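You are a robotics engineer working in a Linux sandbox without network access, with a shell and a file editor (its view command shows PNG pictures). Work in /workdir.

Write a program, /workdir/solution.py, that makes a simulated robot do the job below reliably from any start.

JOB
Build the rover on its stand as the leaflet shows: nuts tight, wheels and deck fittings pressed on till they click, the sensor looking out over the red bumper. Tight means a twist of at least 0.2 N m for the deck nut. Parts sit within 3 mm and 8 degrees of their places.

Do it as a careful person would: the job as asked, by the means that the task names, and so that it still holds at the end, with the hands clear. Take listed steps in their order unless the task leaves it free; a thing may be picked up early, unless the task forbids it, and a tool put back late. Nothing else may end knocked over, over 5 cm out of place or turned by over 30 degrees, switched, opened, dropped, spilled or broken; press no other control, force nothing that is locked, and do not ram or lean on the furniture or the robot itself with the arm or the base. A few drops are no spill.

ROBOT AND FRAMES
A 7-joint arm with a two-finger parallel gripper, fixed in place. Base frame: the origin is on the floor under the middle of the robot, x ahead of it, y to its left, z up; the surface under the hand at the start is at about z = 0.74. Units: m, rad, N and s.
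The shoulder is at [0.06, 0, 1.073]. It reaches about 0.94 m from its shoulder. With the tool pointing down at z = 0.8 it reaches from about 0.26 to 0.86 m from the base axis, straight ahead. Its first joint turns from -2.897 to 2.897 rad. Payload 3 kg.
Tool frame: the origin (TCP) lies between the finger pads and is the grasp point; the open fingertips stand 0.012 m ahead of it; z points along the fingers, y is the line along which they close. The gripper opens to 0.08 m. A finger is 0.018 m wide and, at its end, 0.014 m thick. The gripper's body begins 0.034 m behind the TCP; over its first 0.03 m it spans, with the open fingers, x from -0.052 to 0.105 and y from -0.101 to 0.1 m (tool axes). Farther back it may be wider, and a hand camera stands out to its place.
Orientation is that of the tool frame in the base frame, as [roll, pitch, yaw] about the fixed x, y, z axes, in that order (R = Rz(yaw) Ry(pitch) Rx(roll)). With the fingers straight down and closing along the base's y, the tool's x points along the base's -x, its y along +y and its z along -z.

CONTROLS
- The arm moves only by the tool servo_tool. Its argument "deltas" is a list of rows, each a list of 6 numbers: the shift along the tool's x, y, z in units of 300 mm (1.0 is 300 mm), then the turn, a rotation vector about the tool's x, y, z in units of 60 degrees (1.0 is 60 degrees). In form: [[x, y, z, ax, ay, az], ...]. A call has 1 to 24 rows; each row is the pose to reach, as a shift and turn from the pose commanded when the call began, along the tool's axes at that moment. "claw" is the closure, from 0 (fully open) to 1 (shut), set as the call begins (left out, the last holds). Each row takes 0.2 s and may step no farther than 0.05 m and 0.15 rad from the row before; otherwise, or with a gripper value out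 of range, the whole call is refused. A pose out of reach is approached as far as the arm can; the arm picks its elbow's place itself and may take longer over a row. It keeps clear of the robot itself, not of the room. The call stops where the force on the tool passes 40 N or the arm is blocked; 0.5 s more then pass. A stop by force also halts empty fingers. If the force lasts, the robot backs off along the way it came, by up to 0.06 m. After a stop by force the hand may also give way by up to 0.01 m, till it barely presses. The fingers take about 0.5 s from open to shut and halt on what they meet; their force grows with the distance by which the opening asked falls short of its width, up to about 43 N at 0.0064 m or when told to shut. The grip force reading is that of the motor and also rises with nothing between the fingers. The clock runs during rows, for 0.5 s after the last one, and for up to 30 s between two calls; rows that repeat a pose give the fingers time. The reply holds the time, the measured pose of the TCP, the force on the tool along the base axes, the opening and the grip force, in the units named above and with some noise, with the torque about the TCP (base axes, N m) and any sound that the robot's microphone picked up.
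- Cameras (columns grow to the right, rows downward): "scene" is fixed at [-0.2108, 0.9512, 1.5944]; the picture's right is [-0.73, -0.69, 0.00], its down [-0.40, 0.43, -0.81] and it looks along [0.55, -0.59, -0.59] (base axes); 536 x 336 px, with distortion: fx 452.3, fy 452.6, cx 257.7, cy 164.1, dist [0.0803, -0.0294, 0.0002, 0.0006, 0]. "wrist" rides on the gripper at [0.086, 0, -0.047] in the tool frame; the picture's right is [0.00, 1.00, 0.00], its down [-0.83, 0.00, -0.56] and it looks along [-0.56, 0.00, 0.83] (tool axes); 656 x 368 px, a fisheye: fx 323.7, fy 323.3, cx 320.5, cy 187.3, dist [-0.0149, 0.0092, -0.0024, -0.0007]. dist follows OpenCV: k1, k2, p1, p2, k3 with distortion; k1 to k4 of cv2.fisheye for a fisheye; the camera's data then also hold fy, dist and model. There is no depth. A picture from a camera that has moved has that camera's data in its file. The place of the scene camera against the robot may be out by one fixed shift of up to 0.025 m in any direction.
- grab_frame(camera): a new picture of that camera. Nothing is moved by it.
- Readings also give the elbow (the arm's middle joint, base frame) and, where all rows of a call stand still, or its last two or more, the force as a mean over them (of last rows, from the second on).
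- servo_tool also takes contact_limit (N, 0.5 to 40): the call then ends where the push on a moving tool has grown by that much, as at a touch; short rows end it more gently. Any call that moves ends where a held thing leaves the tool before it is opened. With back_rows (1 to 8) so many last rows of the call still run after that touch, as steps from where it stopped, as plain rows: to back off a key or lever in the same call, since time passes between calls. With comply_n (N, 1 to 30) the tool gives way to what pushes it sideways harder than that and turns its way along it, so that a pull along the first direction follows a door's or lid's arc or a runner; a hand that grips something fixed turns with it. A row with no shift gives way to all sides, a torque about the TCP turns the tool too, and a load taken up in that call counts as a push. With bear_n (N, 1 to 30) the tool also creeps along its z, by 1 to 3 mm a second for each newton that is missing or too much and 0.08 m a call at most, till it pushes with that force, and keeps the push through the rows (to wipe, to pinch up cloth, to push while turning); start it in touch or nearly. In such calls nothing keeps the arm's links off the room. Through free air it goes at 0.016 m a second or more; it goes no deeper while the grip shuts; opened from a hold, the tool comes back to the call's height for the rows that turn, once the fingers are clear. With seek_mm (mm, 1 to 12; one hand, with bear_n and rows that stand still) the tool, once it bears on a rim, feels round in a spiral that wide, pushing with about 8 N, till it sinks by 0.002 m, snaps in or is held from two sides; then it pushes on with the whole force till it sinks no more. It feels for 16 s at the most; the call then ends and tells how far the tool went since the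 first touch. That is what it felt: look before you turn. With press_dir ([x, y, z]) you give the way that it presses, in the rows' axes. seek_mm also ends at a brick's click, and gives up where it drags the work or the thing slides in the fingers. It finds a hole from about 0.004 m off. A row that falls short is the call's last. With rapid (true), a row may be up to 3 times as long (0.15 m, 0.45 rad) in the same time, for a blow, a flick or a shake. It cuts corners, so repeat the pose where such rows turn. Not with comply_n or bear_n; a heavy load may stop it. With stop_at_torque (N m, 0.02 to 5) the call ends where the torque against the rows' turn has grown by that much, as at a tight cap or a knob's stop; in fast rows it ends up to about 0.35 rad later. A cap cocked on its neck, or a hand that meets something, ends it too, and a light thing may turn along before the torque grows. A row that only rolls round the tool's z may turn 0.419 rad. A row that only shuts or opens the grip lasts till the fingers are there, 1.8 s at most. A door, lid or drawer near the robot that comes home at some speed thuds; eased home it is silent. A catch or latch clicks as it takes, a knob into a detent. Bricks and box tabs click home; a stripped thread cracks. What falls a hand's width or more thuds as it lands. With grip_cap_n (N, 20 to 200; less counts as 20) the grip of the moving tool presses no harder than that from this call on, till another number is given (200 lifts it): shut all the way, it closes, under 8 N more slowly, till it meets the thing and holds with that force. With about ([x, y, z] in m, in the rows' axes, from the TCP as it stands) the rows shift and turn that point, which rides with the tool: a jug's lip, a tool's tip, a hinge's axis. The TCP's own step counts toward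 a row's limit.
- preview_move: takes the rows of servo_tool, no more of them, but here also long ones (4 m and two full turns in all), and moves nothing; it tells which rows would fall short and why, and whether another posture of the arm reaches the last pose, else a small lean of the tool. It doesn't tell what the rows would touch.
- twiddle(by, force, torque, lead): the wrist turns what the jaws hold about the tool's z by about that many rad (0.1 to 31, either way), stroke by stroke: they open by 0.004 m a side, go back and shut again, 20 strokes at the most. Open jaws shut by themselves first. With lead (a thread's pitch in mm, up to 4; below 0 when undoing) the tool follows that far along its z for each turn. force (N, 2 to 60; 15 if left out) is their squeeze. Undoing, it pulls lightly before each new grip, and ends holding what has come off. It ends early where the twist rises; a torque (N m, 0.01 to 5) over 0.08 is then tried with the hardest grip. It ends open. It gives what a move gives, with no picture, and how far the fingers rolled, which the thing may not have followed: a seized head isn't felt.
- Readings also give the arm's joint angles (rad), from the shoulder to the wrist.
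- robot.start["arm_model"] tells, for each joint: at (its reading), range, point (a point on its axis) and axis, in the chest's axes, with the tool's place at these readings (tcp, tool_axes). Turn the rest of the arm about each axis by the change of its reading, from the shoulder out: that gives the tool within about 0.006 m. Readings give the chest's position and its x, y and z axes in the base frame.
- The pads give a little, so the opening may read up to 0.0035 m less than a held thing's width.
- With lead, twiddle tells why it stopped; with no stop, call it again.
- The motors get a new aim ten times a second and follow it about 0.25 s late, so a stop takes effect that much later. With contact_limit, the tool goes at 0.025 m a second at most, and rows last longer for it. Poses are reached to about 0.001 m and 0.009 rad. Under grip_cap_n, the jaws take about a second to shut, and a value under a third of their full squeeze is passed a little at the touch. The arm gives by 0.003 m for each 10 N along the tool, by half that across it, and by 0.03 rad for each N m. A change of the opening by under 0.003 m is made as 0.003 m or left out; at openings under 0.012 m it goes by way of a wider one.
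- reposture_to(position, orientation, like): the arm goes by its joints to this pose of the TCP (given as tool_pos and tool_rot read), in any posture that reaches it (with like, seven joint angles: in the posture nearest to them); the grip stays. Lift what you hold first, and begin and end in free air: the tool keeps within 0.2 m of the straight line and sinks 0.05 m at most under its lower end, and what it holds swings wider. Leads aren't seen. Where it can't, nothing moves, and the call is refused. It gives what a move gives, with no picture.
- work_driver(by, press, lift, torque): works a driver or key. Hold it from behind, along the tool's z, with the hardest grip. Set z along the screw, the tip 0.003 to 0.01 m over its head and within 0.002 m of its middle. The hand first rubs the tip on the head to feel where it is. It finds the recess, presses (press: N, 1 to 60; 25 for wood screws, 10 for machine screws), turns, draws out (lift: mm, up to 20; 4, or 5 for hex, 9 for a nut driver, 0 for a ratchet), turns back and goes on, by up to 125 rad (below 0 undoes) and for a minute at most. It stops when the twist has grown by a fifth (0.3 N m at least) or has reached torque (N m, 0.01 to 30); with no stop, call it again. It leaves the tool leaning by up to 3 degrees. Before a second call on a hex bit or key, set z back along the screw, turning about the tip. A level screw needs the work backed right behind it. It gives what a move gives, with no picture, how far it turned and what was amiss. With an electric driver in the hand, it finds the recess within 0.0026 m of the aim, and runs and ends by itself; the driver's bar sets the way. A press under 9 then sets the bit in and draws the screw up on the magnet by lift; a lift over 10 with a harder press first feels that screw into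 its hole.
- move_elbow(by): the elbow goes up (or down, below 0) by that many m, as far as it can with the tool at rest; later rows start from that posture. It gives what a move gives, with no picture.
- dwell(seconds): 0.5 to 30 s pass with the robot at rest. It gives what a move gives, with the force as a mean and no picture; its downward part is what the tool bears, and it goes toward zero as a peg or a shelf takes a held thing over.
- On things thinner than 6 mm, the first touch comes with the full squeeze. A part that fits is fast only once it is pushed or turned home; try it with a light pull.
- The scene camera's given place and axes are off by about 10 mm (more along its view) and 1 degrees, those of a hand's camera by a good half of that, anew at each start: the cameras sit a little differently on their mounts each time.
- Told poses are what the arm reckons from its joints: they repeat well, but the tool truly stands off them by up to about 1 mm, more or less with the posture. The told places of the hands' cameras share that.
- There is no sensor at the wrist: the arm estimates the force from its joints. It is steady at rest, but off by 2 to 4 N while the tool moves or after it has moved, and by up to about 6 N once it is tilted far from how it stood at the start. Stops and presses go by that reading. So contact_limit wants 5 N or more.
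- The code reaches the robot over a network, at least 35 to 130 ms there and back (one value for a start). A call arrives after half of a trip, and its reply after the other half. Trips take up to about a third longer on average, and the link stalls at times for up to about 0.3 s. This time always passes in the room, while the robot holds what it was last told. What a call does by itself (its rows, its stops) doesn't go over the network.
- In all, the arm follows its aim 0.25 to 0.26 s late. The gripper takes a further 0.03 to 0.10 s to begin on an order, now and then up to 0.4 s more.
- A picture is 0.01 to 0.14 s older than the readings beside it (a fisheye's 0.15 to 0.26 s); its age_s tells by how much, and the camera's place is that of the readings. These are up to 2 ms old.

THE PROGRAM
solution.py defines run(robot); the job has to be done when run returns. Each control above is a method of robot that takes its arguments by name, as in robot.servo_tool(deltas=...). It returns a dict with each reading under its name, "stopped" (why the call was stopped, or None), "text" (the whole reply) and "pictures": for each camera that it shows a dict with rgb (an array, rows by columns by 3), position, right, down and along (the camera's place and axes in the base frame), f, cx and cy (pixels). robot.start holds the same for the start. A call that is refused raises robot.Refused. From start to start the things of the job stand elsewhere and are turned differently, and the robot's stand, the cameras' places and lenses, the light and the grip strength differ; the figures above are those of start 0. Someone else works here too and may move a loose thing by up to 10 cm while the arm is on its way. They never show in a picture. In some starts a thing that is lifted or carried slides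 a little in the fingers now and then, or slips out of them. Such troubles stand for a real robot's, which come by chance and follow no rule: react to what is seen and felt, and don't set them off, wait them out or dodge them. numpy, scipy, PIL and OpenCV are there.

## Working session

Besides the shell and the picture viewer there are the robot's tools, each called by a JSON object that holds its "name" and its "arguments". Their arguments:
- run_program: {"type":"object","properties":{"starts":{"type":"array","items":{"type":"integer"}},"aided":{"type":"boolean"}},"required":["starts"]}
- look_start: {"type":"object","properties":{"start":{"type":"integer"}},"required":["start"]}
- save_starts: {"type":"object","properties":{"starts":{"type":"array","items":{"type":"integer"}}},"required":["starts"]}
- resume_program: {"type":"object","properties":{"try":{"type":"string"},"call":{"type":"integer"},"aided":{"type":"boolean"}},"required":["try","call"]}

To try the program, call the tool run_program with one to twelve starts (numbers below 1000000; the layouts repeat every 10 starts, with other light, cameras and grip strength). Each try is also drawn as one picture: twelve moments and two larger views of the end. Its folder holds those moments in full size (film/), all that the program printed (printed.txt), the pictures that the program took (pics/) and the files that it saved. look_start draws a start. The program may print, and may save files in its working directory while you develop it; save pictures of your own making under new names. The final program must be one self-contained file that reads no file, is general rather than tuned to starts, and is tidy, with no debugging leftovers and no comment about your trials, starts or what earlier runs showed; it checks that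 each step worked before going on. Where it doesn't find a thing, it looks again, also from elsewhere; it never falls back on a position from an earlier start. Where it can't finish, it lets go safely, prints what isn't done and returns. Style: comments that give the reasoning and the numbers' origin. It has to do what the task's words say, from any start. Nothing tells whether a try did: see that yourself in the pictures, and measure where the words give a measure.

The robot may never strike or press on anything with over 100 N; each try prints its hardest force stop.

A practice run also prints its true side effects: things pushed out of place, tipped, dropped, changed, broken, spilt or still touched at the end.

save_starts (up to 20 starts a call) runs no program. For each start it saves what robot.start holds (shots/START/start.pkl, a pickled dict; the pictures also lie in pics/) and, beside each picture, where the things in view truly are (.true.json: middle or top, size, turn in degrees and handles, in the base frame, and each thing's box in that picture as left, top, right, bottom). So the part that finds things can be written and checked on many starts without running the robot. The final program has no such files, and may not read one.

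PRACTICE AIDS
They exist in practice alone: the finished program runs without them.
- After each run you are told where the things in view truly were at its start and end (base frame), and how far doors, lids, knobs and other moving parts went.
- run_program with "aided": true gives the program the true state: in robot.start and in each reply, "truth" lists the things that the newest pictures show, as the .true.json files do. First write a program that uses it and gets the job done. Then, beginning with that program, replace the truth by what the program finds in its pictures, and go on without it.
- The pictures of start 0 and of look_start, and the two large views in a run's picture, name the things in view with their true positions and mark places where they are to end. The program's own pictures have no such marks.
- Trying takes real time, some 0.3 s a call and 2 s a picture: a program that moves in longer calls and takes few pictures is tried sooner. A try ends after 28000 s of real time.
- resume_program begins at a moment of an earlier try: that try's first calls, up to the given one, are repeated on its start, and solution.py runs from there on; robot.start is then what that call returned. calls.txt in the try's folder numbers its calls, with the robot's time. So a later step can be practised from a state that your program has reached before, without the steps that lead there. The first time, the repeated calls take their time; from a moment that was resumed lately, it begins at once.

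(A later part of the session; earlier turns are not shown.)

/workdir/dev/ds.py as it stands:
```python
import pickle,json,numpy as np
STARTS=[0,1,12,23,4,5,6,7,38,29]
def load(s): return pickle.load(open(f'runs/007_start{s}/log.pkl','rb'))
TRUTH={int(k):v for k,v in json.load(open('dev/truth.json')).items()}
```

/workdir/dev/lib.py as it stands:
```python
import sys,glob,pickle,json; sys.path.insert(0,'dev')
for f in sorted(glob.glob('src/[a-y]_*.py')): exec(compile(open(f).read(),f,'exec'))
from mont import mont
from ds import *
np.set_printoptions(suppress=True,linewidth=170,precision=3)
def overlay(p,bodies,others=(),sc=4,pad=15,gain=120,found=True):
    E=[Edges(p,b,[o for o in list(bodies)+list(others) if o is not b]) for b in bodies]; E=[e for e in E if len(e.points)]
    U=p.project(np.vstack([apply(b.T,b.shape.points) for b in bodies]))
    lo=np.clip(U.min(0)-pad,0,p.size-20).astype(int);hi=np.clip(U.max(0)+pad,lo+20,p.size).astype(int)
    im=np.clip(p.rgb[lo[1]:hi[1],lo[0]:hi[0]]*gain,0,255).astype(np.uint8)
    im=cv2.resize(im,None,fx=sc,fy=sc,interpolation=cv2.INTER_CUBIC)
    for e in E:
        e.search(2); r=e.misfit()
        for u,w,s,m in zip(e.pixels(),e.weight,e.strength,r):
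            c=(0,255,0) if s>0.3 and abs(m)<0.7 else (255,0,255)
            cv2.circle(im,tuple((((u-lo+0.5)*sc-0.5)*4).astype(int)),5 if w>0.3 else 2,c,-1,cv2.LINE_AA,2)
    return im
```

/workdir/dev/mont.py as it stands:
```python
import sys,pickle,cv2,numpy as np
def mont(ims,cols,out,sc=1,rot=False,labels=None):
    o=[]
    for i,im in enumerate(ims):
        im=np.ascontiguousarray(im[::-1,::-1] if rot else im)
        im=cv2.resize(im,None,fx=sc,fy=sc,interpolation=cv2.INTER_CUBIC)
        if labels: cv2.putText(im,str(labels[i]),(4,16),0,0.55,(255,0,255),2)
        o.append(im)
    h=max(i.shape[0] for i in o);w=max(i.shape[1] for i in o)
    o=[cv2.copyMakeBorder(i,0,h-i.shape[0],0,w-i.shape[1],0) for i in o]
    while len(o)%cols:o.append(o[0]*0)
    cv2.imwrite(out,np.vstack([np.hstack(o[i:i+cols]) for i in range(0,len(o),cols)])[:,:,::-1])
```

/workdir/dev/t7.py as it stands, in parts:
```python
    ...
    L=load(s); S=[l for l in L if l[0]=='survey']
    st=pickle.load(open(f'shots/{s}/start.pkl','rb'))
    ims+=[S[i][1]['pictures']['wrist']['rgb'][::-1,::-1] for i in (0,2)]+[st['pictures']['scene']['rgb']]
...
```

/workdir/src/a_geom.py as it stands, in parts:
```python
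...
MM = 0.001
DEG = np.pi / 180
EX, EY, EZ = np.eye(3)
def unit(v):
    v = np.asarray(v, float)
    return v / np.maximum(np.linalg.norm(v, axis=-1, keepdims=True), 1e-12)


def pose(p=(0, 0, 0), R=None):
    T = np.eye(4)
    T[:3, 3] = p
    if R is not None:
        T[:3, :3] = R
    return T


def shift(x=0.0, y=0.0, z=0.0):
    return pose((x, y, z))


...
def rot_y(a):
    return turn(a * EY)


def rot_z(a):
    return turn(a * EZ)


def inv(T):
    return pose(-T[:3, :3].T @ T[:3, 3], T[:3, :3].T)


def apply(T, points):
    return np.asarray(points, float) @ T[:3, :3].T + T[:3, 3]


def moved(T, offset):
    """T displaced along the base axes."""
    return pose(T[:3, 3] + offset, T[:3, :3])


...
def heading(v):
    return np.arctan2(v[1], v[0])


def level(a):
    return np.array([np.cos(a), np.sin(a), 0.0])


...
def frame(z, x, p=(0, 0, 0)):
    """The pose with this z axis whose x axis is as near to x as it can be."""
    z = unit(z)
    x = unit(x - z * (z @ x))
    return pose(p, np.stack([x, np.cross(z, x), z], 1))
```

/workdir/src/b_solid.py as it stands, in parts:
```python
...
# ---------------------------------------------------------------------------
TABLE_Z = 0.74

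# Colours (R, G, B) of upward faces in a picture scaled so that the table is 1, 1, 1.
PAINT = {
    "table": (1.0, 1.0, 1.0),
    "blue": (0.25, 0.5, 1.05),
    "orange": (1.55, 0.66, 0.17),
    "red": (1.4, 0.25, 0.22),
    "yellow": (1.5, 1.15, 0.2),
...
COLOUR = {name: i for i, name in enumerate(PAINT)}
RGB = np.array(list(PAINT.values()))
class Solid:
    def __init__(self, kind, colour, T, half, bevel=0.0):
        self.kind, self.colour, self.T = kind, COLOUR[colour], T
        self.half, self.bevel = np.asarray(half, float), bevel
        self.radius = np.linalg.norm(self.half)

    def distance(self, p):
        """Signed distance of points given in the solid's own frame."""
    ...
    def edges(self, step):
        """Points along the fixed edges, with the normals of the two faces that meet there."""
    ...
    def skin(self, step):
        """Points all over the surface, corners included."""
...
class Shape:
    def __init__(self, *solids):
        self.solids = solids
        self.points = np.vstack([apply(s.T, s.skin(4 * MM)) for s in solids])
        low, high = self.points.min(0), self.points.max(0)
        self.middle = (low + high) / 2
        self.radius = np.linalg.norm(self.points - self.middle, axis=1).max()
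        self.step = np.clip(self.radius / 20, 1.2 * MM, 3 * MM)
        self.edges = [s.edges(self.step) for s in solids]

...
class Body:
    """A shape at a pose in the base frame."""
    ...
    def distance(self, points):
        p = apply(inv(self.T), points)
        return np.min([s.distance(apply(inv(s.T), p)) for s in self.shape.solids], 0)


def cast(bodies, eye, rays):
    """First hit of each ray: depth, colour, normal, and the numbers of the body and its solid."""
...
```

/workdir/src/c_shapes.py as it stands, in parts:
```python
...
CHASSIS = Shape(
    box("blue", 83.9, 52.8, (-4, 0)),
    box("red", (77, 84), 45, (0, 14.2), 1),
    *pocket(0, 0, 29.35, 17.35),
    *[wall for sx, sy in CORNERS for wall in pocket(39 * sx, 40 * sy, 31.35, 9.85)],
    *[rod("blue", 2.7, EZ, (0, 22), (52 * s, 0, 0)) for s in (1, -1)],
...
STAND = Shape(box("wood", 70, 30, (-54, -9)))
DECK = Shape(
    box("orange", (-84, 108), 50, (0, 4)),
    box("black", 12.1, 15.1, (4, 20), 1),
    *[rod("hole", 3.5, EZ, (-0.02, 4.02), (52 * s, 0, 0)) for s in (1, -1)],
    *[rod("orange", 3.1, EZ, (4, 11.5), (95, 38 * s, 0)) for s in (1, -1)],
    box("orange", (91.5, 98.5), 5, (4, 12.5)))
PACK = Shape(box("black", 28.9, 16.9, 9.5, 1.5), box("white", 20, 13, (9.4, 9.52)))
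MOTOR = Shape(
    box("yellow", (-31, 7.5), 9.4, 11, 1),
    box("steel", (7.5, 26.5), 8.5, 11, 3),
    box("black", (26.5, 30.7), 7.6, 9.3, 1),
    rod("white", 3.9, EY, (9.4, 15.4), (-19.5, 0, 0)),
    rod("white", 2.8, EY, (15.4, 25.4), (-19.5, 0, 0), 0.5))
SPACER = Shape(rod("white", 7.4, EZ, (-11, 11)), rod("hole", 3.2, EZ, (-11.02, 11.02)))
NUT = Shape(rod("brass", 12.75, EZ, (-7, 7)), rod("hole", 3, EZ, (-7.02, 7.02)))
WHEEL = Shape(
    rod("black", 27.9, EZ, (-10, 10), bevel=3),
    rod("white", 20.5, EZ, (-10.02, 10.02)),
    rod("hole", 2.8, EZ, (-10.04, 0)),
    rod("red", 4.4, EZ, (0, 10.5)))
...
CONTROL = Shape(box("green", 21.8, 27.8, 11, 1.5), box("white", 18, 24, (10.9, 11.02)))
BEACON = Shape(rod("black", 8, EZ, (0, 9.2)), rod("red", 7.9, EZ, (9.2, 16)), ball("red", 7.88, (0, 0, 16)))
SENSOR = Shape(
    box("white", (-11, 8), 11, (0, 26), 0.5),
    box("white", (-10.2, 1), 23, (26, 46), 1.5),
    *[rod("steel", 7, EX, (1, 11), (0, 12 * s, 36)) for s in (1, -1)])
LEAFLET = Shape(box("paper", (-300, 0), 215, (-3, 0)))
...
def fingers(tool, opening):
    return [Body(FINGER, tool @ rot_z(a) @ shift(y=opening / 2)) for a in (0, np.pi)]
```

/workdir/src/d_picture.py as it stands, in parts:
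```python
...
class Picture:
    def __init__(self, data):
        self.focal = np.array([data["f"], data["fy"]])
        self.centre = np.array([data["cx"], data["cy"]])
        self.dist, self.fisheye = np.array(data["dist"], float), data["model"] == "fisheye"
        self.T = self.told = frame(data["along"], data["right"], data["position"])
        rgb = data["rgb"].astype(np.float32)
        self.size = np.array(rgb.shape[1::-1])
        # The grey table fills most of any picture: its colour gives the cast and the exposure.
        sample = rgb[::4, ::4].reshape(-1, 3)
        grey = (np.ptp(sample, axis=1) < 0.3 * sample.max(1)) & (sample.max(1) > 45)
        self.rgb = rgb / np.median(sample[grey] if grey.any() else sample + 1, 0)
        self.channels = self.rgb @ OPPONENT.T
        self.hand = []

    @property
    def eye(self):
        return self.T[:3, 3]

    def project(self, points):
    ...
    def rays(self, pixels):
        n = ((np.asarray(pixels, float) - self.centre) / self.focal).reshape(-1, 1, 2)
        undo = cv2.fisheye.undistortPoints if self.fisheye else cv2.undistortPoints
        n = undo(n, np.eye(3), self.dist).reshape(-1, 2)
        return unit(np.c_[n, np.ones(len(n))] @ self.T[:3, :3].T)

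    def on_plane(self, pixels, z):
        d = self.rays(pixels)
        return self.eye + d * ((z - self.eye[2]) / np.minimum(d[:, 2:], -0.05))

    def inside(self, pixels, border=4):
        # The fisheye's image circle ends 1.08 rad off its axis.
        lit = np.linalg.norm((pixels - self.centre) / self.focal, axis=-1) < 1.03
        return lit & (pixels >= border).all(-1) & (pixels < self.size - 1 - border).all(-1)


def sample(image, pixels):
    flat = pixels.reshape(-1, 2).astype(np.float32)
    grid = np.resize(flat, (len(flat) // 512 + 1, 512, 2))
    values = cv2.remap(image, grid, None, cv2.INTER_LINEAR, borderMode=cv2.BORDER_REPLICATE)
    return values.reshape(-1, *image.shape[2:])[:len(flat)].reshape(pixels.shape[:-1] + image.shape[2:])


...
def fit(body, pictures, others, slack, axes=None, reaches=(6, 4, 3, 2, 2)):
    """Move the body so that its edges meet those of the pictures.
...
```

```bash
cd /workdir && cat >> src/c_shapes.py <<'EOF'


class Kind:
    """What the parts of one kind have in common.

    key    the colour by which to spot one.
    ups    its own axes that may point up when it lies on the table; the first `usual` of
           them are how it is laid out, the others how it may lie after a fall.
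    grips  (point in mm, closing axis, width in mm); the first is the one to fit it with.
    fold   in how many turns about its z it looks alike; 0 for a round part."""

    def __init__(self, name, count, shape, key, ups, usual, grips, fold):
        self.name, self.count, self.shape, self.key = name, count, shape, COLOUR[key]
        self.usual, self.fold = usual, fold
        self.grips = [(np.array(point) * MM, axis, width * MM) for point, axis, width in grips]
        self.rests = []
        for up in ups:
            T = inv(frame(up, EX if abs(up[0]) < 0.5 else EZ))
            points = apply(T, shape.points)
            self.rests.append(moved(T, np.r_[-apply(T, shape.middle)[:2], TABLE_Z - points[:, 2].min()]))


# Laid face down, the sensor rests on its eyes and its foot, 4 degrees off level.
FACE_DOWN = np.array([-np.cos(4 * DEG), 0, np.sin(4 * DEG)])
KINDS = {k.name: k for k in (
    Kind("deck", 1, DECK, "orange", [EZ], 1, [((0, 0, 17), EY, 30), ((0, 0, 17), EX, 24)], 1),
    Kind("wheel", 4, WHEEL, "black", [EY, EY, EZ, -EZ], 1, [((0, 0, 0), EY, 56)], 0),
    Kind("control unit", 1, CONTROL, "green", [EZ, -EZ, EX, EY], 1, [((0, 0, 3), EX, 44), ((0, 0, 3), EY, 56)], 2),
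    Kind("power pack", 1, PACK, "black", [EZ, -EZ, EY, EX], 1, [((0, 0, 5), EY, 34), ((0, 0, 5), EX, 58)], 2),
    Kind("motor", 4, MOTOR, "yellow", [EZ, -EZ, EY, EX], 2, [((-3, 0, 0), EY, 19), ((-3, 0, 0), EZ, 22)], 1),
    Kind("nut", 2, NUT, "yellow", [EZ, EY], 1, [((0, 0, 0), EY, 25.5)], 0),
    Kind("beacon", 2, BEACON, "red", [EY, EZ], 1, [((0, 0, 11), EY, 16)], 0),
    Kind("sensor", 1, SENSOR, "white", [FACE_DOWN, EZ, EX, -EZ], 1, [((-4, 0, 36), EY, 46), ((-1, 0, 16), EY, 22)], 1),
    Kind("spacer", 2, SPACER, "white", [EZ, EY], 1, [((0, 0, 0), EY, 14.8)], 0))}
KINDS["wheel"].rests[0][2, 3] += 5 * MM  # a wheel stands on the board of its cradle


class Part(Body):
    def __init__(self, kind, T):
        super().__init__(kind.shape, T)
        self.kind, self.score, self.fitted = kind, 0.0, False
EOF
cat > src/e_find.py <<'EOF'


# ---------------------------------------------------------------------------
# Finding things: colour blobs say where to try, a drawn template says how the
# thing lies, and its edges then give the exact pose.
# ---------------------------------------------------------------------------
UNKNOWN = COLOUR["hand"]


def match_table():
    """MATCH[expected, seen]: +1 where a pixel bears a paint out, -1 where it belies it."""
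    M = 2 * np.eye(len(PAINT)) - 1
    c = COLOUR
    M[c["brass"], c["yellow"]] = 1
    M[[c["brass"], c["yellow"]], c["wood"]] = 0  # yellow blurred into grey
    M[c["white"], c["wood"]] = 0  # white lit by the cradle
    M[c["steel"], [c["table"], c["white"], c["black"]]] = 0, 0.6, -0.4
    M[c["hole"], [c["table"], c["black"], c["wood"], c["yellow"], c["white"], c["orange"]]] = 0.5, 1, 0.5, 0, 0, 0
    M[:, UNKNOWN] = M[UNKNOWN] = M[c["table"]] = 0
    return M


MATCH = match_table()


def paints(picture):
    """The paint of each pixel.  The limits lie midway between the paints' hues and saturations."""
    hue, sat, value = cv2.split(cv2.cvtColor(cv2.GaussianBlur(picture.rgb, (3, 3), 0.6), cv2.COLOR_RGB2HSV))
    hue = (hue + 60) % 360 - 60
    label = np.where(sat < 0.33, COLOUR["table"], UNKNOWN).astype(np.uint8)
    label[(value < 0.45) & (sat < 0.5)] = COLOUR["black"]
    for name, low, high, least in (("wood", 20, 48, 0.33), ("blue", 205, 240, 0.5), ("red", -25, 11, 0.5),
                                   ("orange", 11, 30, 0.66), ("yellow", 31, 64, 0.62), ("green", 95, 155, 0.33)):
        label[(hue > low) & (hue < high) & (sat > least) & (value > (0.45 if name == "wood" else 0.18))] = COLOUR[name]
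    # White is grey that is brighter than any 45 mm square of grey it could be part of.
    grey = label == COLOUR["table"]
    span = (picture.eye[2] - TABLE_Z) / max(-picture.T[2, 2], 0.6)
    square = np.ones((int(picture.focal[0] * 0.045 / span) | 1,) * 2, np.uint8)
    inner = cv2.erode(grey.astype(np.uint8), np.ones((5, 5), np.uint8)) > 0
    floor = cv2.erode(np.where(inner, cv2.blur(value, (5, 5)), 9).astype(np.float32), square)
    ground = cv2.dilate(np.where(floor < 9, floor, 0).astype(np.float32), square)
    label[grey & (value > 1.2 * ground)] = COLOUR["white"]
    columns, rows = np.meshgrid(*map(np.arange, picture.size))
    label[~picture.inside(np.dstack([columns, rows]), 1)] = UNKNOWN
    return cover(picture, label, picture.hand)


def cover(picture, label, bodies):
    """Blot these bodies out of a picture of labels."""
    for body in bodies:
        for solid in body.shape.solids:
            points = apply(body.T @ solid.T, solid.points)
            points = points[unit(points - picture.eye) @ picture.T[:3, 2] > 0.3]
            if len(points) > 2:
                hull = cv2.convexHull(np.round(picture.project(points)).astype(np.int32))
                cv2.fillConvexPoly(label, hull, UNKNOWN)
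                cv2.polylines(label, [hull], True, UNKNOWN, 3)
    return label


def blobs(picture, label, colour, z):
    """Middle (at height z) and area of each patch of one paint."""
    mask = cv2.morphologyEx((label == colour).astype(np.uint8), cv2.MORPH_OPEN, np.ones((2, 2), np.uint8))
    _, _, stats, centres = cv2.connectedComponentsWithStats(mask)
    keep = np.flatnonzero(stats[1:, 4] > 12) + 1
    if not len(keep):
        return []
    points = picture.on_plane(centres[keep], z)
    areas = stats[keep, 4] * ((points - picture.eye) ** 2).sum(1) / picture.focal.prod()
    return list(zip(points, areas))


def template(picture, body, count, others=()):
    """A grid of pixels over the body, the paint that each should show, and the grid's pitch."""
    reach = picture.focal[0] * body.shape.radius / np.linalg.norm(body.middle - picture.eye) * 1.1
    steps = np.linspace(-reach, reach, count)
    pixels = picture.project(body.middle) + np.stack(np.meshgrid(steps, steps), -1).reshape(-1, 2)
    _, colour, normal, owner = cast([body, *others], picture.eye, picture.rays(pixels))
    colour[(colour == COLOUR["white"]) & (normal[:, 2] < 0.7)] = COLOUR["steel"]  # in shade it is as grey as the table
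    hit = owner[:, 0] == 0
    return pixels[hit], colour[hit], steps[1] - steps[0]


def look_up(label, pixels):
    u = np.clip(np.round(pixels).astype(int), 0, np.array(label.shape[::-1]) - 1)
    return label[u[..., 1], u[..., 0]]


def guesses(picture, label, kind, rests, spot):
    """Poses near the spot under which the kind best covers the labels, the best first."""
    found = []
    for rest in rests:
        turns = 1 if kind.fold == 0 and abs(rest[2, 2]) > 0.9 else 24
        trials = []
        for yaw in np.arange(turns) * 2 * np.pi / turns:
            body = Part(kind, shift(*spot[:2]) @ rot_z(yaw) @ rest)
            pixels, colour, pitch = template(picture, body, 22)
            steps = np.arange(-6, 7) * pitch * 1.2
            shifts = np.stack(np.meshgrid(steps, steps), -1).reshape(-1, 2)
            score = MATCH[colour, look_up(label, pixels + shifts[:, None])].sum(1)
            best = score.argmax()
            middle = picture.on_plane(picture.project(body.middle) + shifts[best], body.middle[2])[0]
            trials.append((score[best] / max(len(colour), 1), moved(body.T, middle - body.middle)))
        found += [t for i, t in enumerate(trials) if t[0] >= max(trials[i - 1][0], trials[(i + 1) % turns][0])]
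    return sorted(found, key=lambda t: -t[0])


def likeness(body, pictures, others):
    """How well the paints agree, from -1 to 1.  Small patches, like a wheel's cap, weigh more than their share."""
    total, count = np.zeros(len(PAINT)), np.zeros(len(PAINT))
    for picture in pictures:
        pixels, colour, _ = template(picture, body, 40, others)
        seen = look_up(picture.labels, pixels)
        told = (seen != UNKNOWN) & ((colour != COLOUR["steel"]) | (MATCH[colour, seen] != 0))
        np.add.at(total, colour[told], MATCH[colour, seen][told])
        np.add.at(count, colour[told], 1)
    return (total / np.sqrt(count + 9)).sum() / max((count / np.sqrt(count + 9)).sum(), 1e-6)


def seeing(body, pictures, most):
    """The nearest of the pictures that have the body in their frame."""
    fit_in = [p for p in pictures if p.inside(p.project(body.middle), 8)]
    return sorted(fit_in, key=lambda p: np.linalg.norm(p.eye - body.middle))[:most]


def near(body, others, distance=0.12):
    return [o for o in others if o is not body and
            np.linalg.norm(o.middle - body.middle) < distance + o.shape.radius + body.shape.radius]


# A part on the table may shift and turn on it; the table's height is known to about half a millimetre.
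ON_TABLE = np.array([10 * MM, 10 * MM, 0.3 * MM, 0.2 * DEG, 0.2 * DEG, 20 * DEG])


def judge(part, pictures, others, slack=ON_TABLE, axes=None, reaches=(6, 4, 3, 2, 2)):
    """Fit the part and score it from 0 to 1 by its edges and its paints."""
    others = near(part, others)
    share, weight = fit(part, pictures, others, slack, axes, reaches)
    part.score = share * max(likeness(part, pictures, others), 0) * min(weight / 8, 1)
    return part.score


def search(kind, pictures, known, where, fallen=False):
    """All that looks like this kind at places that `where` admits, the best first."""
    rests = kind.rests if fallen else kind.rests[:kind.usual]
    height = apply(rests[0], kind.shape.middle)[2]
    size = kind.shape.radius ** 2
    seeds = []
    for picture in pictures:
        label = cover(picture, picture.labels.copy(), known)
        seeds += [(np.linalg.norm(spot - picture.eye), spot, picture, label)
                  for spot, area in blobs(picture, label, kind.key, height)
                  if 0.08 * size < area < 8 * size and where(spot)]
    found = []
    for _, spot, picture, label in sorted(seeds, key=lambda s: s[0]):
        if any(p.score > 0.4 and np.linalg.norm(p.middle - spot) < 0.9 * kind.shape.radius for p in found):
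            continue
        options = guesses(picture, label, kind, rests, spot)
        for share, T in options[:4]:
            if share > max(0.15, 0.75 * options[0][0]):
                part = Part(kind, T)
                judge(part, seeing(part, pictures, 3), known)
                found.append(part)
    best = []
    for part in sorted(found, key=lambda p: -p.score):
        points = apply(part.T, kind.shape.points)
        if part.score > 0.1 and all(o.distance(points).min() > -2.5 * MM for o in near(part, best + known, 0)):
            best.append(part)
    return best
EOF
python3 - <<'EOF'
s=open('/workdir/src/b_solid.py').read()
s=s.replace("        self.radius = np.linalg.norm(self.half)\n","        self.radius = np.linalg.norm(self.half)\n        self.points = self.skin(np.clip(self.radius / 4, 3 * MM, 10 * MM))\n")
s=s.replace("np.vstack([apply(s.T, s.skin(4 * MM)) for s in solids])","np.vstack([apply(s.T, s.skin(3.5 * MM if s.radius < 0.15 else 10 * MM)) for s in solids])")
s=s.replace("TABLE_Z = 0.74\n","TABLE_Z = 0.7405\n")
open('/workdir/src/b_solid.py','w').write(s)
s=open('/workdir/src/d_picture.py').read()
s=s.replace("""    def __init__(self, data):
""","""    def __init__(self, data, mount=np.eye(4), hand=()):
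""").replace("""        self.T = self.told = frame(data["along"], data["right"], data["position"])
""","""        self.told = frame(data["along"], data["right"], data["position"])
        self.T, self.hand = self.told @ mount, list(hand)
""").replace("""        self.hand = []

""","""
    @functools.cached_property
    def labels(self):
        return paints(self)

""").replace("self.rgb = rgb / np.median(sample[grey] if grey.any() else sample + 1, 0)","self.rgb = rgb / np.median(sample[grey] if grey.any() else sample + 1, 0).astype(np.float32)")
open('/workdir/src/d_picture.py','w').write(s)
s=open('/workdir/src/a_geom.py').read()
open('/workdir/src/a_geom.py','w').write("import functools\n"+s)
EOF
cat > dev/t9.py <<'EOF'
exec(open('dev/lib.py').read())
def tool_of(r): return pose(r['tool_pos'], Rotation.from_euler('xyz', r['tool_rot']).as_matrix())
cal=pickle.load(open('dev/cal.pkl','rb'));LAY=json.load(open('dev/layouts.json'))
NM={'power pack':'power pack','drive motor':'motor','rover deck':'deck','spacer':'spacer','deck nut':'nut','rover wheel':'wheel','beacon light':'beacon','ctl':'control unit','sensor':'sensor'}
for s in [int(a) for a in sys.argv[1:]]:
    L=load(s);P=[Picture(l[1]['pictures']['wrist'],cal[s][0],fingers(tool_of(l[2]),0.08)) for l in L[:11]]
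    tr=[(NM[t['name']],t['centre']) for t in TRUTH[s] if t['name'] in NM]+[(NM[p[0]],p[1]) for p in LAY[str(s%10)]['parts'] if p[0] in('sensor','ctl')]
    C=cal[s][1];known=[Body(CHASSIS,C),Body(STAND,C)];t0=time.time()
    def where(p):
        q=apply(inv(C),p);return -0.2<q[0]<0.3 and abs(q[1])<0.6
    print('start',s)
    for k in KINDS.values():
        t=time.time();F=search(k,P,known,where)
        known+=[p for p in F[:k.count] if p.score>0.25]
        print('  ',k.name,round(time.time()-t,1),[(round(float(p.score),2),int(1000*min(np.linalg.norm(p.middle-c) for n,c in tr if n==k.name))) for p in F[:k.count+2]])
    if s==int(sys.argv[1]): mont([(RGB[p.labels]*160).clip(0,255).astype(np.uint8) for p in P[1:7]],3,'v/a.png',0.9)
EOF
export OMP_NUM_THREADS=1; (python3 dev/t9.py 12 0 1 23 4 > /tmp/a.txt &  python3 dev/t9.py 38 5 6 7 29 > /tmp/b.txt; wait); cat /tmp/a.txt /tmp/b.txt
```

```text
start 12
   deck 1.7 [(0.71, 0), (0.53, 23)]
   wheel 10.0 [(0.54, 1), (0.53, 1), (0.48, 1), (0.48, 1)]
   control unit 0.6 [(0.52, 6), (0.52, 6)]
   power pack 5.4 [(0.44, 1), (0.44, 1), (0.13, 712)]
   motor 6.9 [(0.59, 0), (0.5, 0), (0.49, 1), (0.38, 15), (0.37, 0), (0.37, 0)]
   nut 1.1 [(0.3, 1), (0.19, 320)]
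   beacon 0.5 [(0.76, 1), (0.64, 1)]
   sensor 38.6 [(0.78, 5), (0.23, 470), (0.18, 443)]
   spacer 8.0 [(0.61, 1), (0.55, 1)]
start 0
   deck 1.1 [(0.74, 0), (0.52, 24)]
   wheel 8.1 [(0.53, 0), (0.51, 0), (0.48, 1), (0.46, 0)]
   control unit 1.9 [(0.38, 20), (0.38, 20), (0.38, 20)]
   power pack 3.1 [(0.58, 1), (0.58, 1)]
   motor 3.5 [(0.54, 0), (0.48, 0), (0.48, 0), (0.47, 1), (0.47, 1), (0.38, 16)]
   nut 1.0 [(0.45, 0), (0.45, 1), (0.15, 506)]
   beacon 0.6 [(0.6, 1), (0.51, 1)]
   sensor 21.4 [(0.5, 13), (0.25, 300), (0.2, 347)]
   spacer 4.3 [(0.5, 1), (0.38, 1), (0.23, 148)]
start 1
   deck 1.1 [(0.7, 0), (0.43, 24), (0.34, 0)]
   wheel 6.4 [(0.51, 0), (0.5, 1), (0.41, 1), (0.4, 0)]
   control unit 2.3 [(0.31, 12), (0.31, 12), (0.3, 12)]
   power pack 3.3 [(0.51, 1), (0.51, 1)]
   motor 5.9 [(0.5, 1), (0.47, 0), (0.45, 0), (0.39, 0), (0.38, 1), (0.36, 16)]
   nut 0.3 [(0.56, 1), (0.49, 1)]
   beacon 1.3 [(0.66, 0), (0.37, 0)]
   sensor 22.7 [(0.68, 11), (0.22, 681), (0.2, 395)]
   spacer 5.9 [(0.62, 1), (0.57, 1), (0.12, 73)]
start 23
   deck 2.1 [(0.75, 0), (0.34, 0)]
   wheel 10.8 [(0.69, 0), (0.67, 0), (0.63, 0), (0.4, 1)]
   control unit 0.3 [(0.47, 10), (0.47, 10)]
   power pack 3.3 [(0.65, 0), (0.65, 0)]
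   motor 5.1 [(0.58, 0), (0.56, 0), (0.54, 0), (0.53, 0), (0.43, 16), (0.28, 15)]
   nut 0.9 [(0.39, 0), (0.36, 1)]
   beacon 0.4 [(0.79, 0), (0.78, 0)]
   sensor 51.0 [(0.68, 7), (0.22, 197), (0.18, 383)]
   spacer 8.7 [(0.56, 0), (0.19, 465), (0.1, 248)]
start 4
   deck 1.2 [(0.82, 0), (0.45, 23)]
   wheel 7.4 [(0.53, 0), (0.51, 0), (0.47, 1), (0.46, 1)]
   control unit 0.3 [(0.41, 37), (0.41, 37)]
   power pack 2.8 [(0.46, 1), (0.46, 1)]
   motor 3.7 [(0.54, 1), (0.49, 1), (0.47, 0), (0.44, 16), (0.44, 1), (0.41, 17)]
   nut 1.0 [(0.4, 0), (0.31, 0), (0.2, 126)]
   beacon 0.5 [(0.66, 0), (0.57, 1)]
   sensor 32.8 [(0.59, 20), (0.18, 422), (0.18, 249)]
   spacer 7.5 [(0.67, 1), (0.54, 1), (0.17, 205), (0.16, 83)]
start 38
   deck 1.3 [(0.81, 0)]
   wheel 14.1 [(0.59, 0), (0.55, 0), (0.37, 1), (0.33, 0)]
   control unit 0.5 [(0.43, 11), (0.43, 11)]
   power pack 4.4 [(0.67, 1), (0.67, 1)]
   motor 3.0 [(0.57, 1), (0.55, 0), (0.54, 1), (0.51, 0), (0.41, 17), (0.3, 15)]
   nut 0.6 [(0.45, 0), (0.29, 0)]
   beacon 0.6 [(0.66, 0), (0.62, 0)]
   sensor 42.9 [(0.65, 20), (0.22, 415), (0.21, 223)]
   spacer 9.6 [(0.62, 1), (0.58, 1), (0.15, 231), (0.13, 271)]
start 5
   deck 1.3 [(0.41, 15)]
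   wheel 5.8 [(0.65, 1), (0.59, 2), (0.56, 1), (0.52, 1)]
   control unit 0.4 [(0.49, 4), (0.49, 4)]
   power pack 3.6 [(0.64, 1), (0.64, 1), (0.64, 1)]
   motor 5.1 [(0.54, 1), (0.5, 2), (0.5, 1), (0.43, 15), (0.34, 14), (0.34, 15)]
   nut 0.5 [(0.41, 1), (0.38, 1)]
   beacon 0.6 [(0.73, 1), (0.63, 1)]
   sensor 17.0 [(0.72, 8), (0.23, 200), (0.21, 126)]
   spacer 6.7 [(0.68, 1), (0.56, 1), (0.18, 312), (0.11, 347)]
start 6
   deck 1.2 [(0.44, 24)]
   wheel 4.8 [(0.62, 1), (0.59, 1), (0.58, 0), (0.56, 0)]
   control unit 0.1 []
   power pack 1.8 [(0.31, 1), (0.31, 1), (0.31, 1)]
   motor 3.6 [(0.57, 0), (0.57, 0), (0.48, 15), (0.48, 0), (0.45, 0), (0.31, 15)]
   nut 2.0 [(0.35, 0), (0.29, 0), (0.11, 193)]
   beacon 0.5 [(0.67, 1), (0.61, 1)]
   sensor 22.7 [(0.77, 10), (0.28, 859), (0.23, 513)]
   spacer 4.7 [(0.55, 0), (0.46, 1), (0.1, 57)]
start 7
   deck 1.1 [(0.72, 0), (0.29, 0)]
   wheel 5.3 [(0.54, 1), (0.53, 1), (0.47, 1), (0.45, 1), (0.11, 276)]
   control unit 0.4 [(0.46, 5), (0.46, 5)]
   power pack 2.6 [(0.58, 1), (0.58, 1)]
   motor 6.4 [(0.55, 0), (0.52, 1), (0.46, 1), (0.41, 0), (0.38, 16), (0.36, 17)]
   nut 0.6 [(0.4, 1), (0.29, 1)]
   beacon 0.8 [(0.47, 2), (0.21, 0)]
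   sensor 27.0 [(0.68, 5), (0.68, 5), (0.22, 186)]
   spacer 7.7 [(0.59, 0), (0.56, 1), (0.11, 334)]
start 29
   deck 1.3 [(0.74, 1), (0.31, 1)]
   wheel 8.6 [(0.56, 1), (0.54, 0), (0.41, 1), (0.32, 1)]
   control unit 0.3 [(0.5, 3), (0.5, 3)]
   power pack 2.6 [(0.59, 1), (0.59, 1)]
   motor 5.2 [(0.57, 0), (0.54, 0), (0.53, 0), (0.48, 0), (0.38, 15), (0.38, 15)]
   nut 1.3 [(0.36, 1), (0.3, 0)]
   beacon 0.6 [(0.57, 1), (0.45, 1)]
   sensor 32.4 [(0.78, 6), (0.23, 363), (0.21, 575)]
   spacer 5.2 [(0.6, 0), (0.48, 0)]
```

View /workdir/v/a.png

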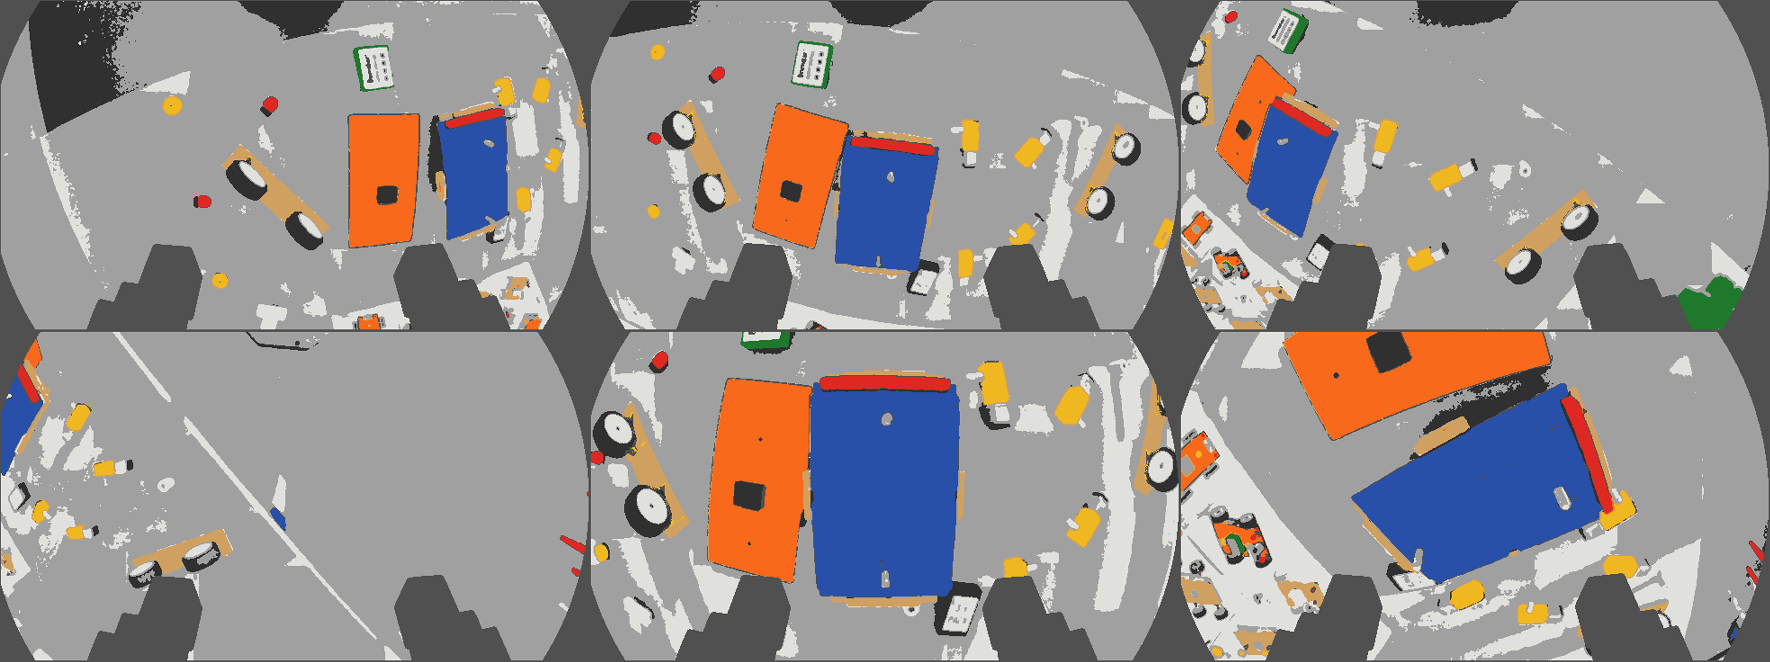

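```bash
cd /workdir && python3 - <<'EOF'
s=open('src/e_find.py').read()
a=s.index('def guesses'); b=s.index('def likeness')
s=s[:a]+'''def slide(picture, label, body, count, stride):
    """Slide the body's template over the labels: the best share of it borne out, and the pose there."""
    pixels, colour, pitch = template(picture, body, count)
    steps = np.arange(-6, 7) * pitch * stride
    shifts = np.stack(np.meshgrid(steps, steps), -1).reshape(-1, 2)
    score = MATCH[colour, look_up(label, pixels + shifts[:, None])].sum(1) - 1e-3 * np.abs(shifts).sum(1)
    best = score.argmax()
    middle = picture.on_plane(picture.project(body.middle) + shifts[best], body.middle[2])[0]
    return score[best] / max(len(colour), 1), moved(body.T, middle - body.middle)


def spun(T, about, angle):
    """T turned about the upright through a point."""
    return pose(about) @ rot_z(angle) @ pose(-about) @ T


def guesses(picture, label, kind, rests, spot):
    """The poses near the spot under which the kind best covers the labels."""
    rough = []
    for rest in rests:
        alike = kind.fold if abs(rest[2, 2]) > 0.9 else 1
        turns = 24 // alike if alike else 1
        trials = [slide(picture, label, Part(kind, shift(*spot[:2]) @ rot_z(i * 15 * DEG) @ rest), 20, 1.2)
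                  for i in range(turns)]
        rough += [t for i, t in enumerate(trials) if t[0] >= max(trials[i - 1][0], trials[(i + 1) % turns][0])]
    rough.sort(key=lambda t: -t[0])
    fine = [max((slide(picture, label, Part(kind, spun(T, apply(T, kind.shape.middle), a * DEG)), 32, 0.4)
                 for a in (0, -5, 5, -10, 10)), key=lambda t: t[0])
            for share, T in rough[:4] if share > max(0.1, 0.65 * rough[0][0])]
    return [T for share, T in fine if share > max(0.15, 0.7 * max(f[0] for f in fine))]


'''+s[b:]
a=s.index('def search')
s=s[:a]+'''def overlap(a, b):
    inner = apply(a.T, 0.5 * (a.shape.points[::5] + a.shape.middle))
    return b.distance(inner).min() < 0


def search(kind, wanted, pictures, known, where, fallen=False):
    """What looks like this kind at places that `where` admits, the best first."""
    rests = kind.rests if fallen else kind.rests[:kind.usual]
    height = apply(rests[0], kind.shape.middle)[2]
    size = kind.shape.radius ** 2
    seeds = []
    for picture in pictures:
        label = cover(picture, picture.labels.copy(), known)
        seeds += [(np.linalg.norm(spot - picture.eye) * (1 + abs(np.log(area / size / 1.3))), spot, picture, label)
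                  for spot, area in blobs(picture, label, kind.key, height)
                  if 0.08 * size < area < 8 * size and where(spot)]
    best = []
    for _, spot, picture, label in sorted(seeds, key=lambda s: s[0]):
        if any(p.score > SURE and np.linalg.norm(p.middle - spot) < 0.9 * kind.shape.radius for p in best):
            continue
        for T in guesses(picture, label, kind, rests, spot):
            part = Part(kind, T)
            judge(part, seeing(part, pictures, 3), known)
            rivals = [p for p in best if overlap(part, p)]
            if part.score > max([0.1] + [p.score for p in rivals]) and \\
                    not any(overlap(part, o) for o in near(part, known, 0)):
                best = [p for p in best if p not in rivals] + [part]
        if sum(p.score > SURE for p in best) >= wanted:
            break
    return sorted(best, key=lambda p: -p.score)
'''
s=s.replace('def judge(','SURE = 0.45  # a score that only the real thing gets; look-alikes stay under 0.3\n\n\ndef judge(')
open('src/e_find.py','w').write(s)
s=open('dev/t9.py').read()
s=s.replace('search(k,P','search(k,k.count,P').replace("print('  ',k.name,","print('  ',k.name[:4],").replace("for p in F[:k.count+2]])","for p in F[:k.count+1]],end='')").replace("print('start',s)","print('\\nstart',s)")
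open('dev/t9.py','w').write(s)
EOF
export OMP_NUM_THREADS=1; (python3 dev/t9.py 12 0 1 23 4 > /tmp/a.txt &  python3 dev/t9.py 6 38 5 7 29 > /tmp/b.txt; wait); cat /tmp/a.txt /tmp/b.txt
```

```text
start 12
   deck 1.4 [(0.71, 0)]   whee 1.9 [(0.54, 1), (0.54, 1), (0.48, 1), (0.47, 1)]   cont 0.5 [(0.5, 6)]   powe 4.9 [(0.45, 1)]   moto 5.8 [(0.59, 0), (0.5, 0), (0.49, 1), (0.45, 0)]   nut 0.4 [(0.29, 1)]   beac 0.6 [(0.75, 1), (0.57, 1)]   sens 4.2 [(0.78, 5), (0.22, 472)]   spac 3.8 [(0.61, 1), (0.55, 1)]
start 0
   deck 0.7 [(0.74, 0)]   whee 2.9 [(0.53, 0), (0.51, 0), (0.49, 1), (0.46, 0)]   cont 1.5 [(0.38, 20)]   powe 0.4 [(0.58, 1)]   moto 1.7 [(0.55, 1), (0.54, 0), (0.48, 0), (0.46, 1)]   nut 0.8 [(0.46, 0), (0.45, 1)]   beac 0.5 [(0.6, 1), (0.51, 1)]   sens 0.6 [(0.5, 13)]   spac 6.5 [(0.5, 1), (0.39, 1), (0.13, 226)]
start 1
   deck 0.8 [(0.7, 0)]   whee 8.3 [(0.51, 0), (0.5, 1), (0.41, 1), (0.4, 0)]   cont 1.4 [(0.31, 12)]   powe 0.8 [(0.51, 1)]   moto 10.7 [(0.49, 1), (0.47, 0), (0.45, 0), (0.37, 1)]   nut 0.4 [(0.57, 1), (0.5, 1)]   beac 2.0 [(0.63, 1), (0.37, 0)]   sens 5.5 [(0.68, 11)]   spac 2.4 [(0.62, 1), (0.57, 1)]
start 23
   deck 0.9 [(0.75, 0)]   whee 9.6 [(0.67, 0), (0.66, 0), (0.63, 0), (0.4, 1)]   cont 0.2 [(0.47, 10)]   powe 0.2 [(0.65, 0)]   moto 2.2 [(0.58, 0), (0.56, 0), (0.54, 0), (0.53, 0)]   nut 1.3 [(0.39, 0), (0.36, 1)]   beac 0.4 [(0.79, 0), (0.79, 0)]   sens 0.9 [(0.68, 7)]   spac 8.8 [(0.56, 0), (0.12, 253), (0.11, 476)]
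start 4
   deck 0.8 [(0.82, 0)]   whee 1.4 [(0.53, 0), (0.51, 0), (0.47, 1), (0.46, 1)]   cont 0.7 [(0.41, 37)]   powe 0.3 [(0.47, 1)]   moto 6.1 [(0.54, 1), (0.49, 1), (0.47, 0), (0.44, 1)]   nut 1.0 [(0.4, 0), (0.31, 0)]   beac 0.3 [(0.64, 0), (0.58, 0)]   sens 1.2 [(0.59, 20)]   spac 1.0 [(0.67, 1), (0.54, 1)]
start 6
   deck 1.2 [(0.89, 0)]   whee 1.1 [(0.62, 1), (0.59, 1), (0.58, 0), (0.55, 0)]   cont 0.1 []   powe 2.1 [(0.31, 1)]   moto 8.6 [(0.57, 0), (0.49, 0), (0.48, 15), (0.45, 0)]   nut 1.5 [(0.35, 0), (0.29, 0)]   beac 0.4 [(0.67, 1), (0.62, 1)]   sens 2.9 [(0.77, 10), (0.2, 520)]   spac 3.7 [(0.55, 0), (0.45, 1), (0.12, 342)]
start 38
   deck 0.7 [(0.82, 0)]   whee 9.7 [(0.59, 0), (0.56, 0), (0.38, 1), (0.33, 0)]   cont 0.9 [(0.43, 11)]   powe 0.6 [(0.67, 1)]   moto 1.8 [(0.57, 1), (0.55, 0), (0.54, 1), (0.51, 0)]   nut 1.0 [(0.45, 0), (0.29, 0)]   beac 0.4 [(0.66, 0), (0.62, 0)]   sens 4.5 [(0.64, 20), (0.11, 468)]   spac 1.1 [(0.62, 1), (0.59, 1)]
start 5
   deck 0.8 [(0.76, 1)]   whee 2.9 [(0.65, 1), (0.59, 2), (0.57, 1), (0.52, 1)]   cont 0.2 [(0.49, 4)]   powe 0.5 [(0.64, 1)]   moto 2.0 [(0.54, 1), (0.53, 2), (0.5, 2), (0.5, 1)]   nut 1.4 [(0.41, 1), (0.38, 1)]   beac 0.5 [(0.72, 1), (0.63, 1)]   sens 4.9 [(0.72, 8), (0.14, 443)]   spac 2.3 [(0.68, 1), (0.56, 1), (0.11, 348)]
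start 7
   deck 1.4 [(0.72, 0)]   whee 3.1 [(0.54, 1), (0.53, 1), (0.48, 1), (0.45, 1)]   cont 0.4 [(0.46, 5)]   powe 0.3 [(0.58, 1)]   moto 9.7 [(0.55, 0), (0.52, 1), (0.47, 1), (0.41, 0)]   nut 1.8 [(0.41, 1), (0.29, 1)]   beac 0.8 [(0.48, 2), (0.22, 2)]   sens 0.8 [(0.66, 5)]   spac 2.3 [(0.59, 0), (0.56, 1)]
start 29
   deck 1.1 [(0.74, 1)]   whee 9.9 [(0.56, 1), (0.54, 0), (0.42, 0), (0.32, 1)]   cont 0.2 [(0.5, 3)]   powe 0.2 [(0.59, 1)]   moto 1.8 [(0.56, 0), (0.55, 0), (0.53, 1), (0.47, 0)]   nut 1.4 [(0.36, 1), (0.3, 0)]   beac 0.7 [(0.55, 1), (0.45, 1)]   sens 0.5 [(0.78, 6)]   spac 1.2 [(0.6, 0), (0.47, 0)]
```

```bash
cd /workdir && cat >> src/e_find.py <<'EOF'


def find_leaflet(pictures, chassis):
    """The leaflet leans back at 60 degrees behind the rover; its white foot is a long straight edge on the table."""
    back, across = np.meshgrid(np.arange(0.1, 0.5, 0.004), np.arange(-0.6, 0.6, 0.005), indexing="ij")
    grid = np.stack([-back, across, 0 * back], -1)
    best = -np.inf, None
    for yaw in np.arange(-20, 21, 2) * DEG:
        F = pose(np.r_[chassis.T[:2, 3], TABLE_Z]) @ rot_z(heading(chassis.T[:, 0]) + yaw)
        step, count = np.zeros((2, len(back) - 3, back.shape[1]))
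        for picture in pictures:
            pixels = picture.project(apply(F, grid))
            white, seen = sample(picture.rgb, pixels).min(2), look_up(picture.labels, pixels) != UNKNOWN
            both = seen[3:] & seen[:-3]
            step += both * (np.clip(white[3:] - np.maximum(white[:-3], 0.85), 0, 0.35) - 0.1)
            count += both
        score = cv2.blur(step / np.maximum(count, 1), (int(LEAFLET_WIDTH / 0.005), 1), borderType=cv2.BORDER_CONSTANT)
        i, j = np.unravel_index(score.argmax(), score.shape)
        if score[i, j] > best[0]:
            best = score[i, j], F @ pose(grid[i + 1, j]) @ rot_y(60 * DEG)
    return Body(LEAFLET, best[1]) if best[0] > 0.06 else None
EOF
sed -i 's/^LEAFLET = .*/LEAFLET_WIDTH = 0.43\nLEAFLET = Shape(box("paper", (-310, 0), 220, (-3, 0)))/' src/c_shapes.py
cat > dev/t10.py <<'EOF'
exec(open('dev/lib.py').read())
def tool_of(r): return pose(r['tool_pos'], Rotation.from_euler('xyz', r['tool_rot']).as_matrix())
cal=pickle.load(open('dev/cal.pkl','rb'));ims=[]
for s in STARTS:
    L=load(s);P=[Picture(l[1]['pictures']['wrist'],cal[s][0],fingers(tool_of(l[2]),0.08)) for l in L[:6]]
    t=time.time();b=find_leaflet(P,Body(CHASSIS,cal[s][1]))
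    if b is None: print(s,'none');continue
    D=inv(cal[s][1])@b.T;print(s,D[:3,3],heading(D[:,0])/DEG,time.time()-t)
    p=Picture(pickle.load(open(f'shots/{s}/start.pkl','rb'))['pictures']['scene']) if s%2 else P[2]
    im=np.clip(p.rgb*120,0,255).astype(np.uint8)
    for u in p.project(apply(b.T@LEAFLET.solids[0].T,LEAFLET.solids[0].edges(.005)[:,:3])):cv2.circle(im,tuple(u.astype(int)),1,(255,0,255),-1)
    ims.append(im)
mont(ims,4,'v/a.png',0.65)
EOF
python3 dev/t10.py
```

```text
0 [-0.22   0.061 -0.054] -4.000004972003895 0.8235263824462891
1 [-0.209  0.116 -0.054] 4.000013691789183 0.7361984252929688
12 [-0.216  0.039 -0.054] 14.000014457149296 0.764725923538208
23 [-0.252 -0.015 -0.054] -5.21815448553083e-06 0.7500569820404053
4 [-0.219 -0.121 -0.054] -8.000002966497098 0.7907381057739258
5 [-0.216  0.025 -0.054] 6.880206350191936e-06 0.7779157161712646
6 [-0.204 -0.092 -0.054] 5.999994562943176 0.8376295566558838
7 [-0.213 -0.096 -0.054] 7.999982230222419 1.1780996322631836
38 [-0.234  0.03  -0.054] -6.000007644689226 0.7894845008850098
29 [-0.24  -0.002 -0.054] -1.9999791384810137 0.8131859302520752
```

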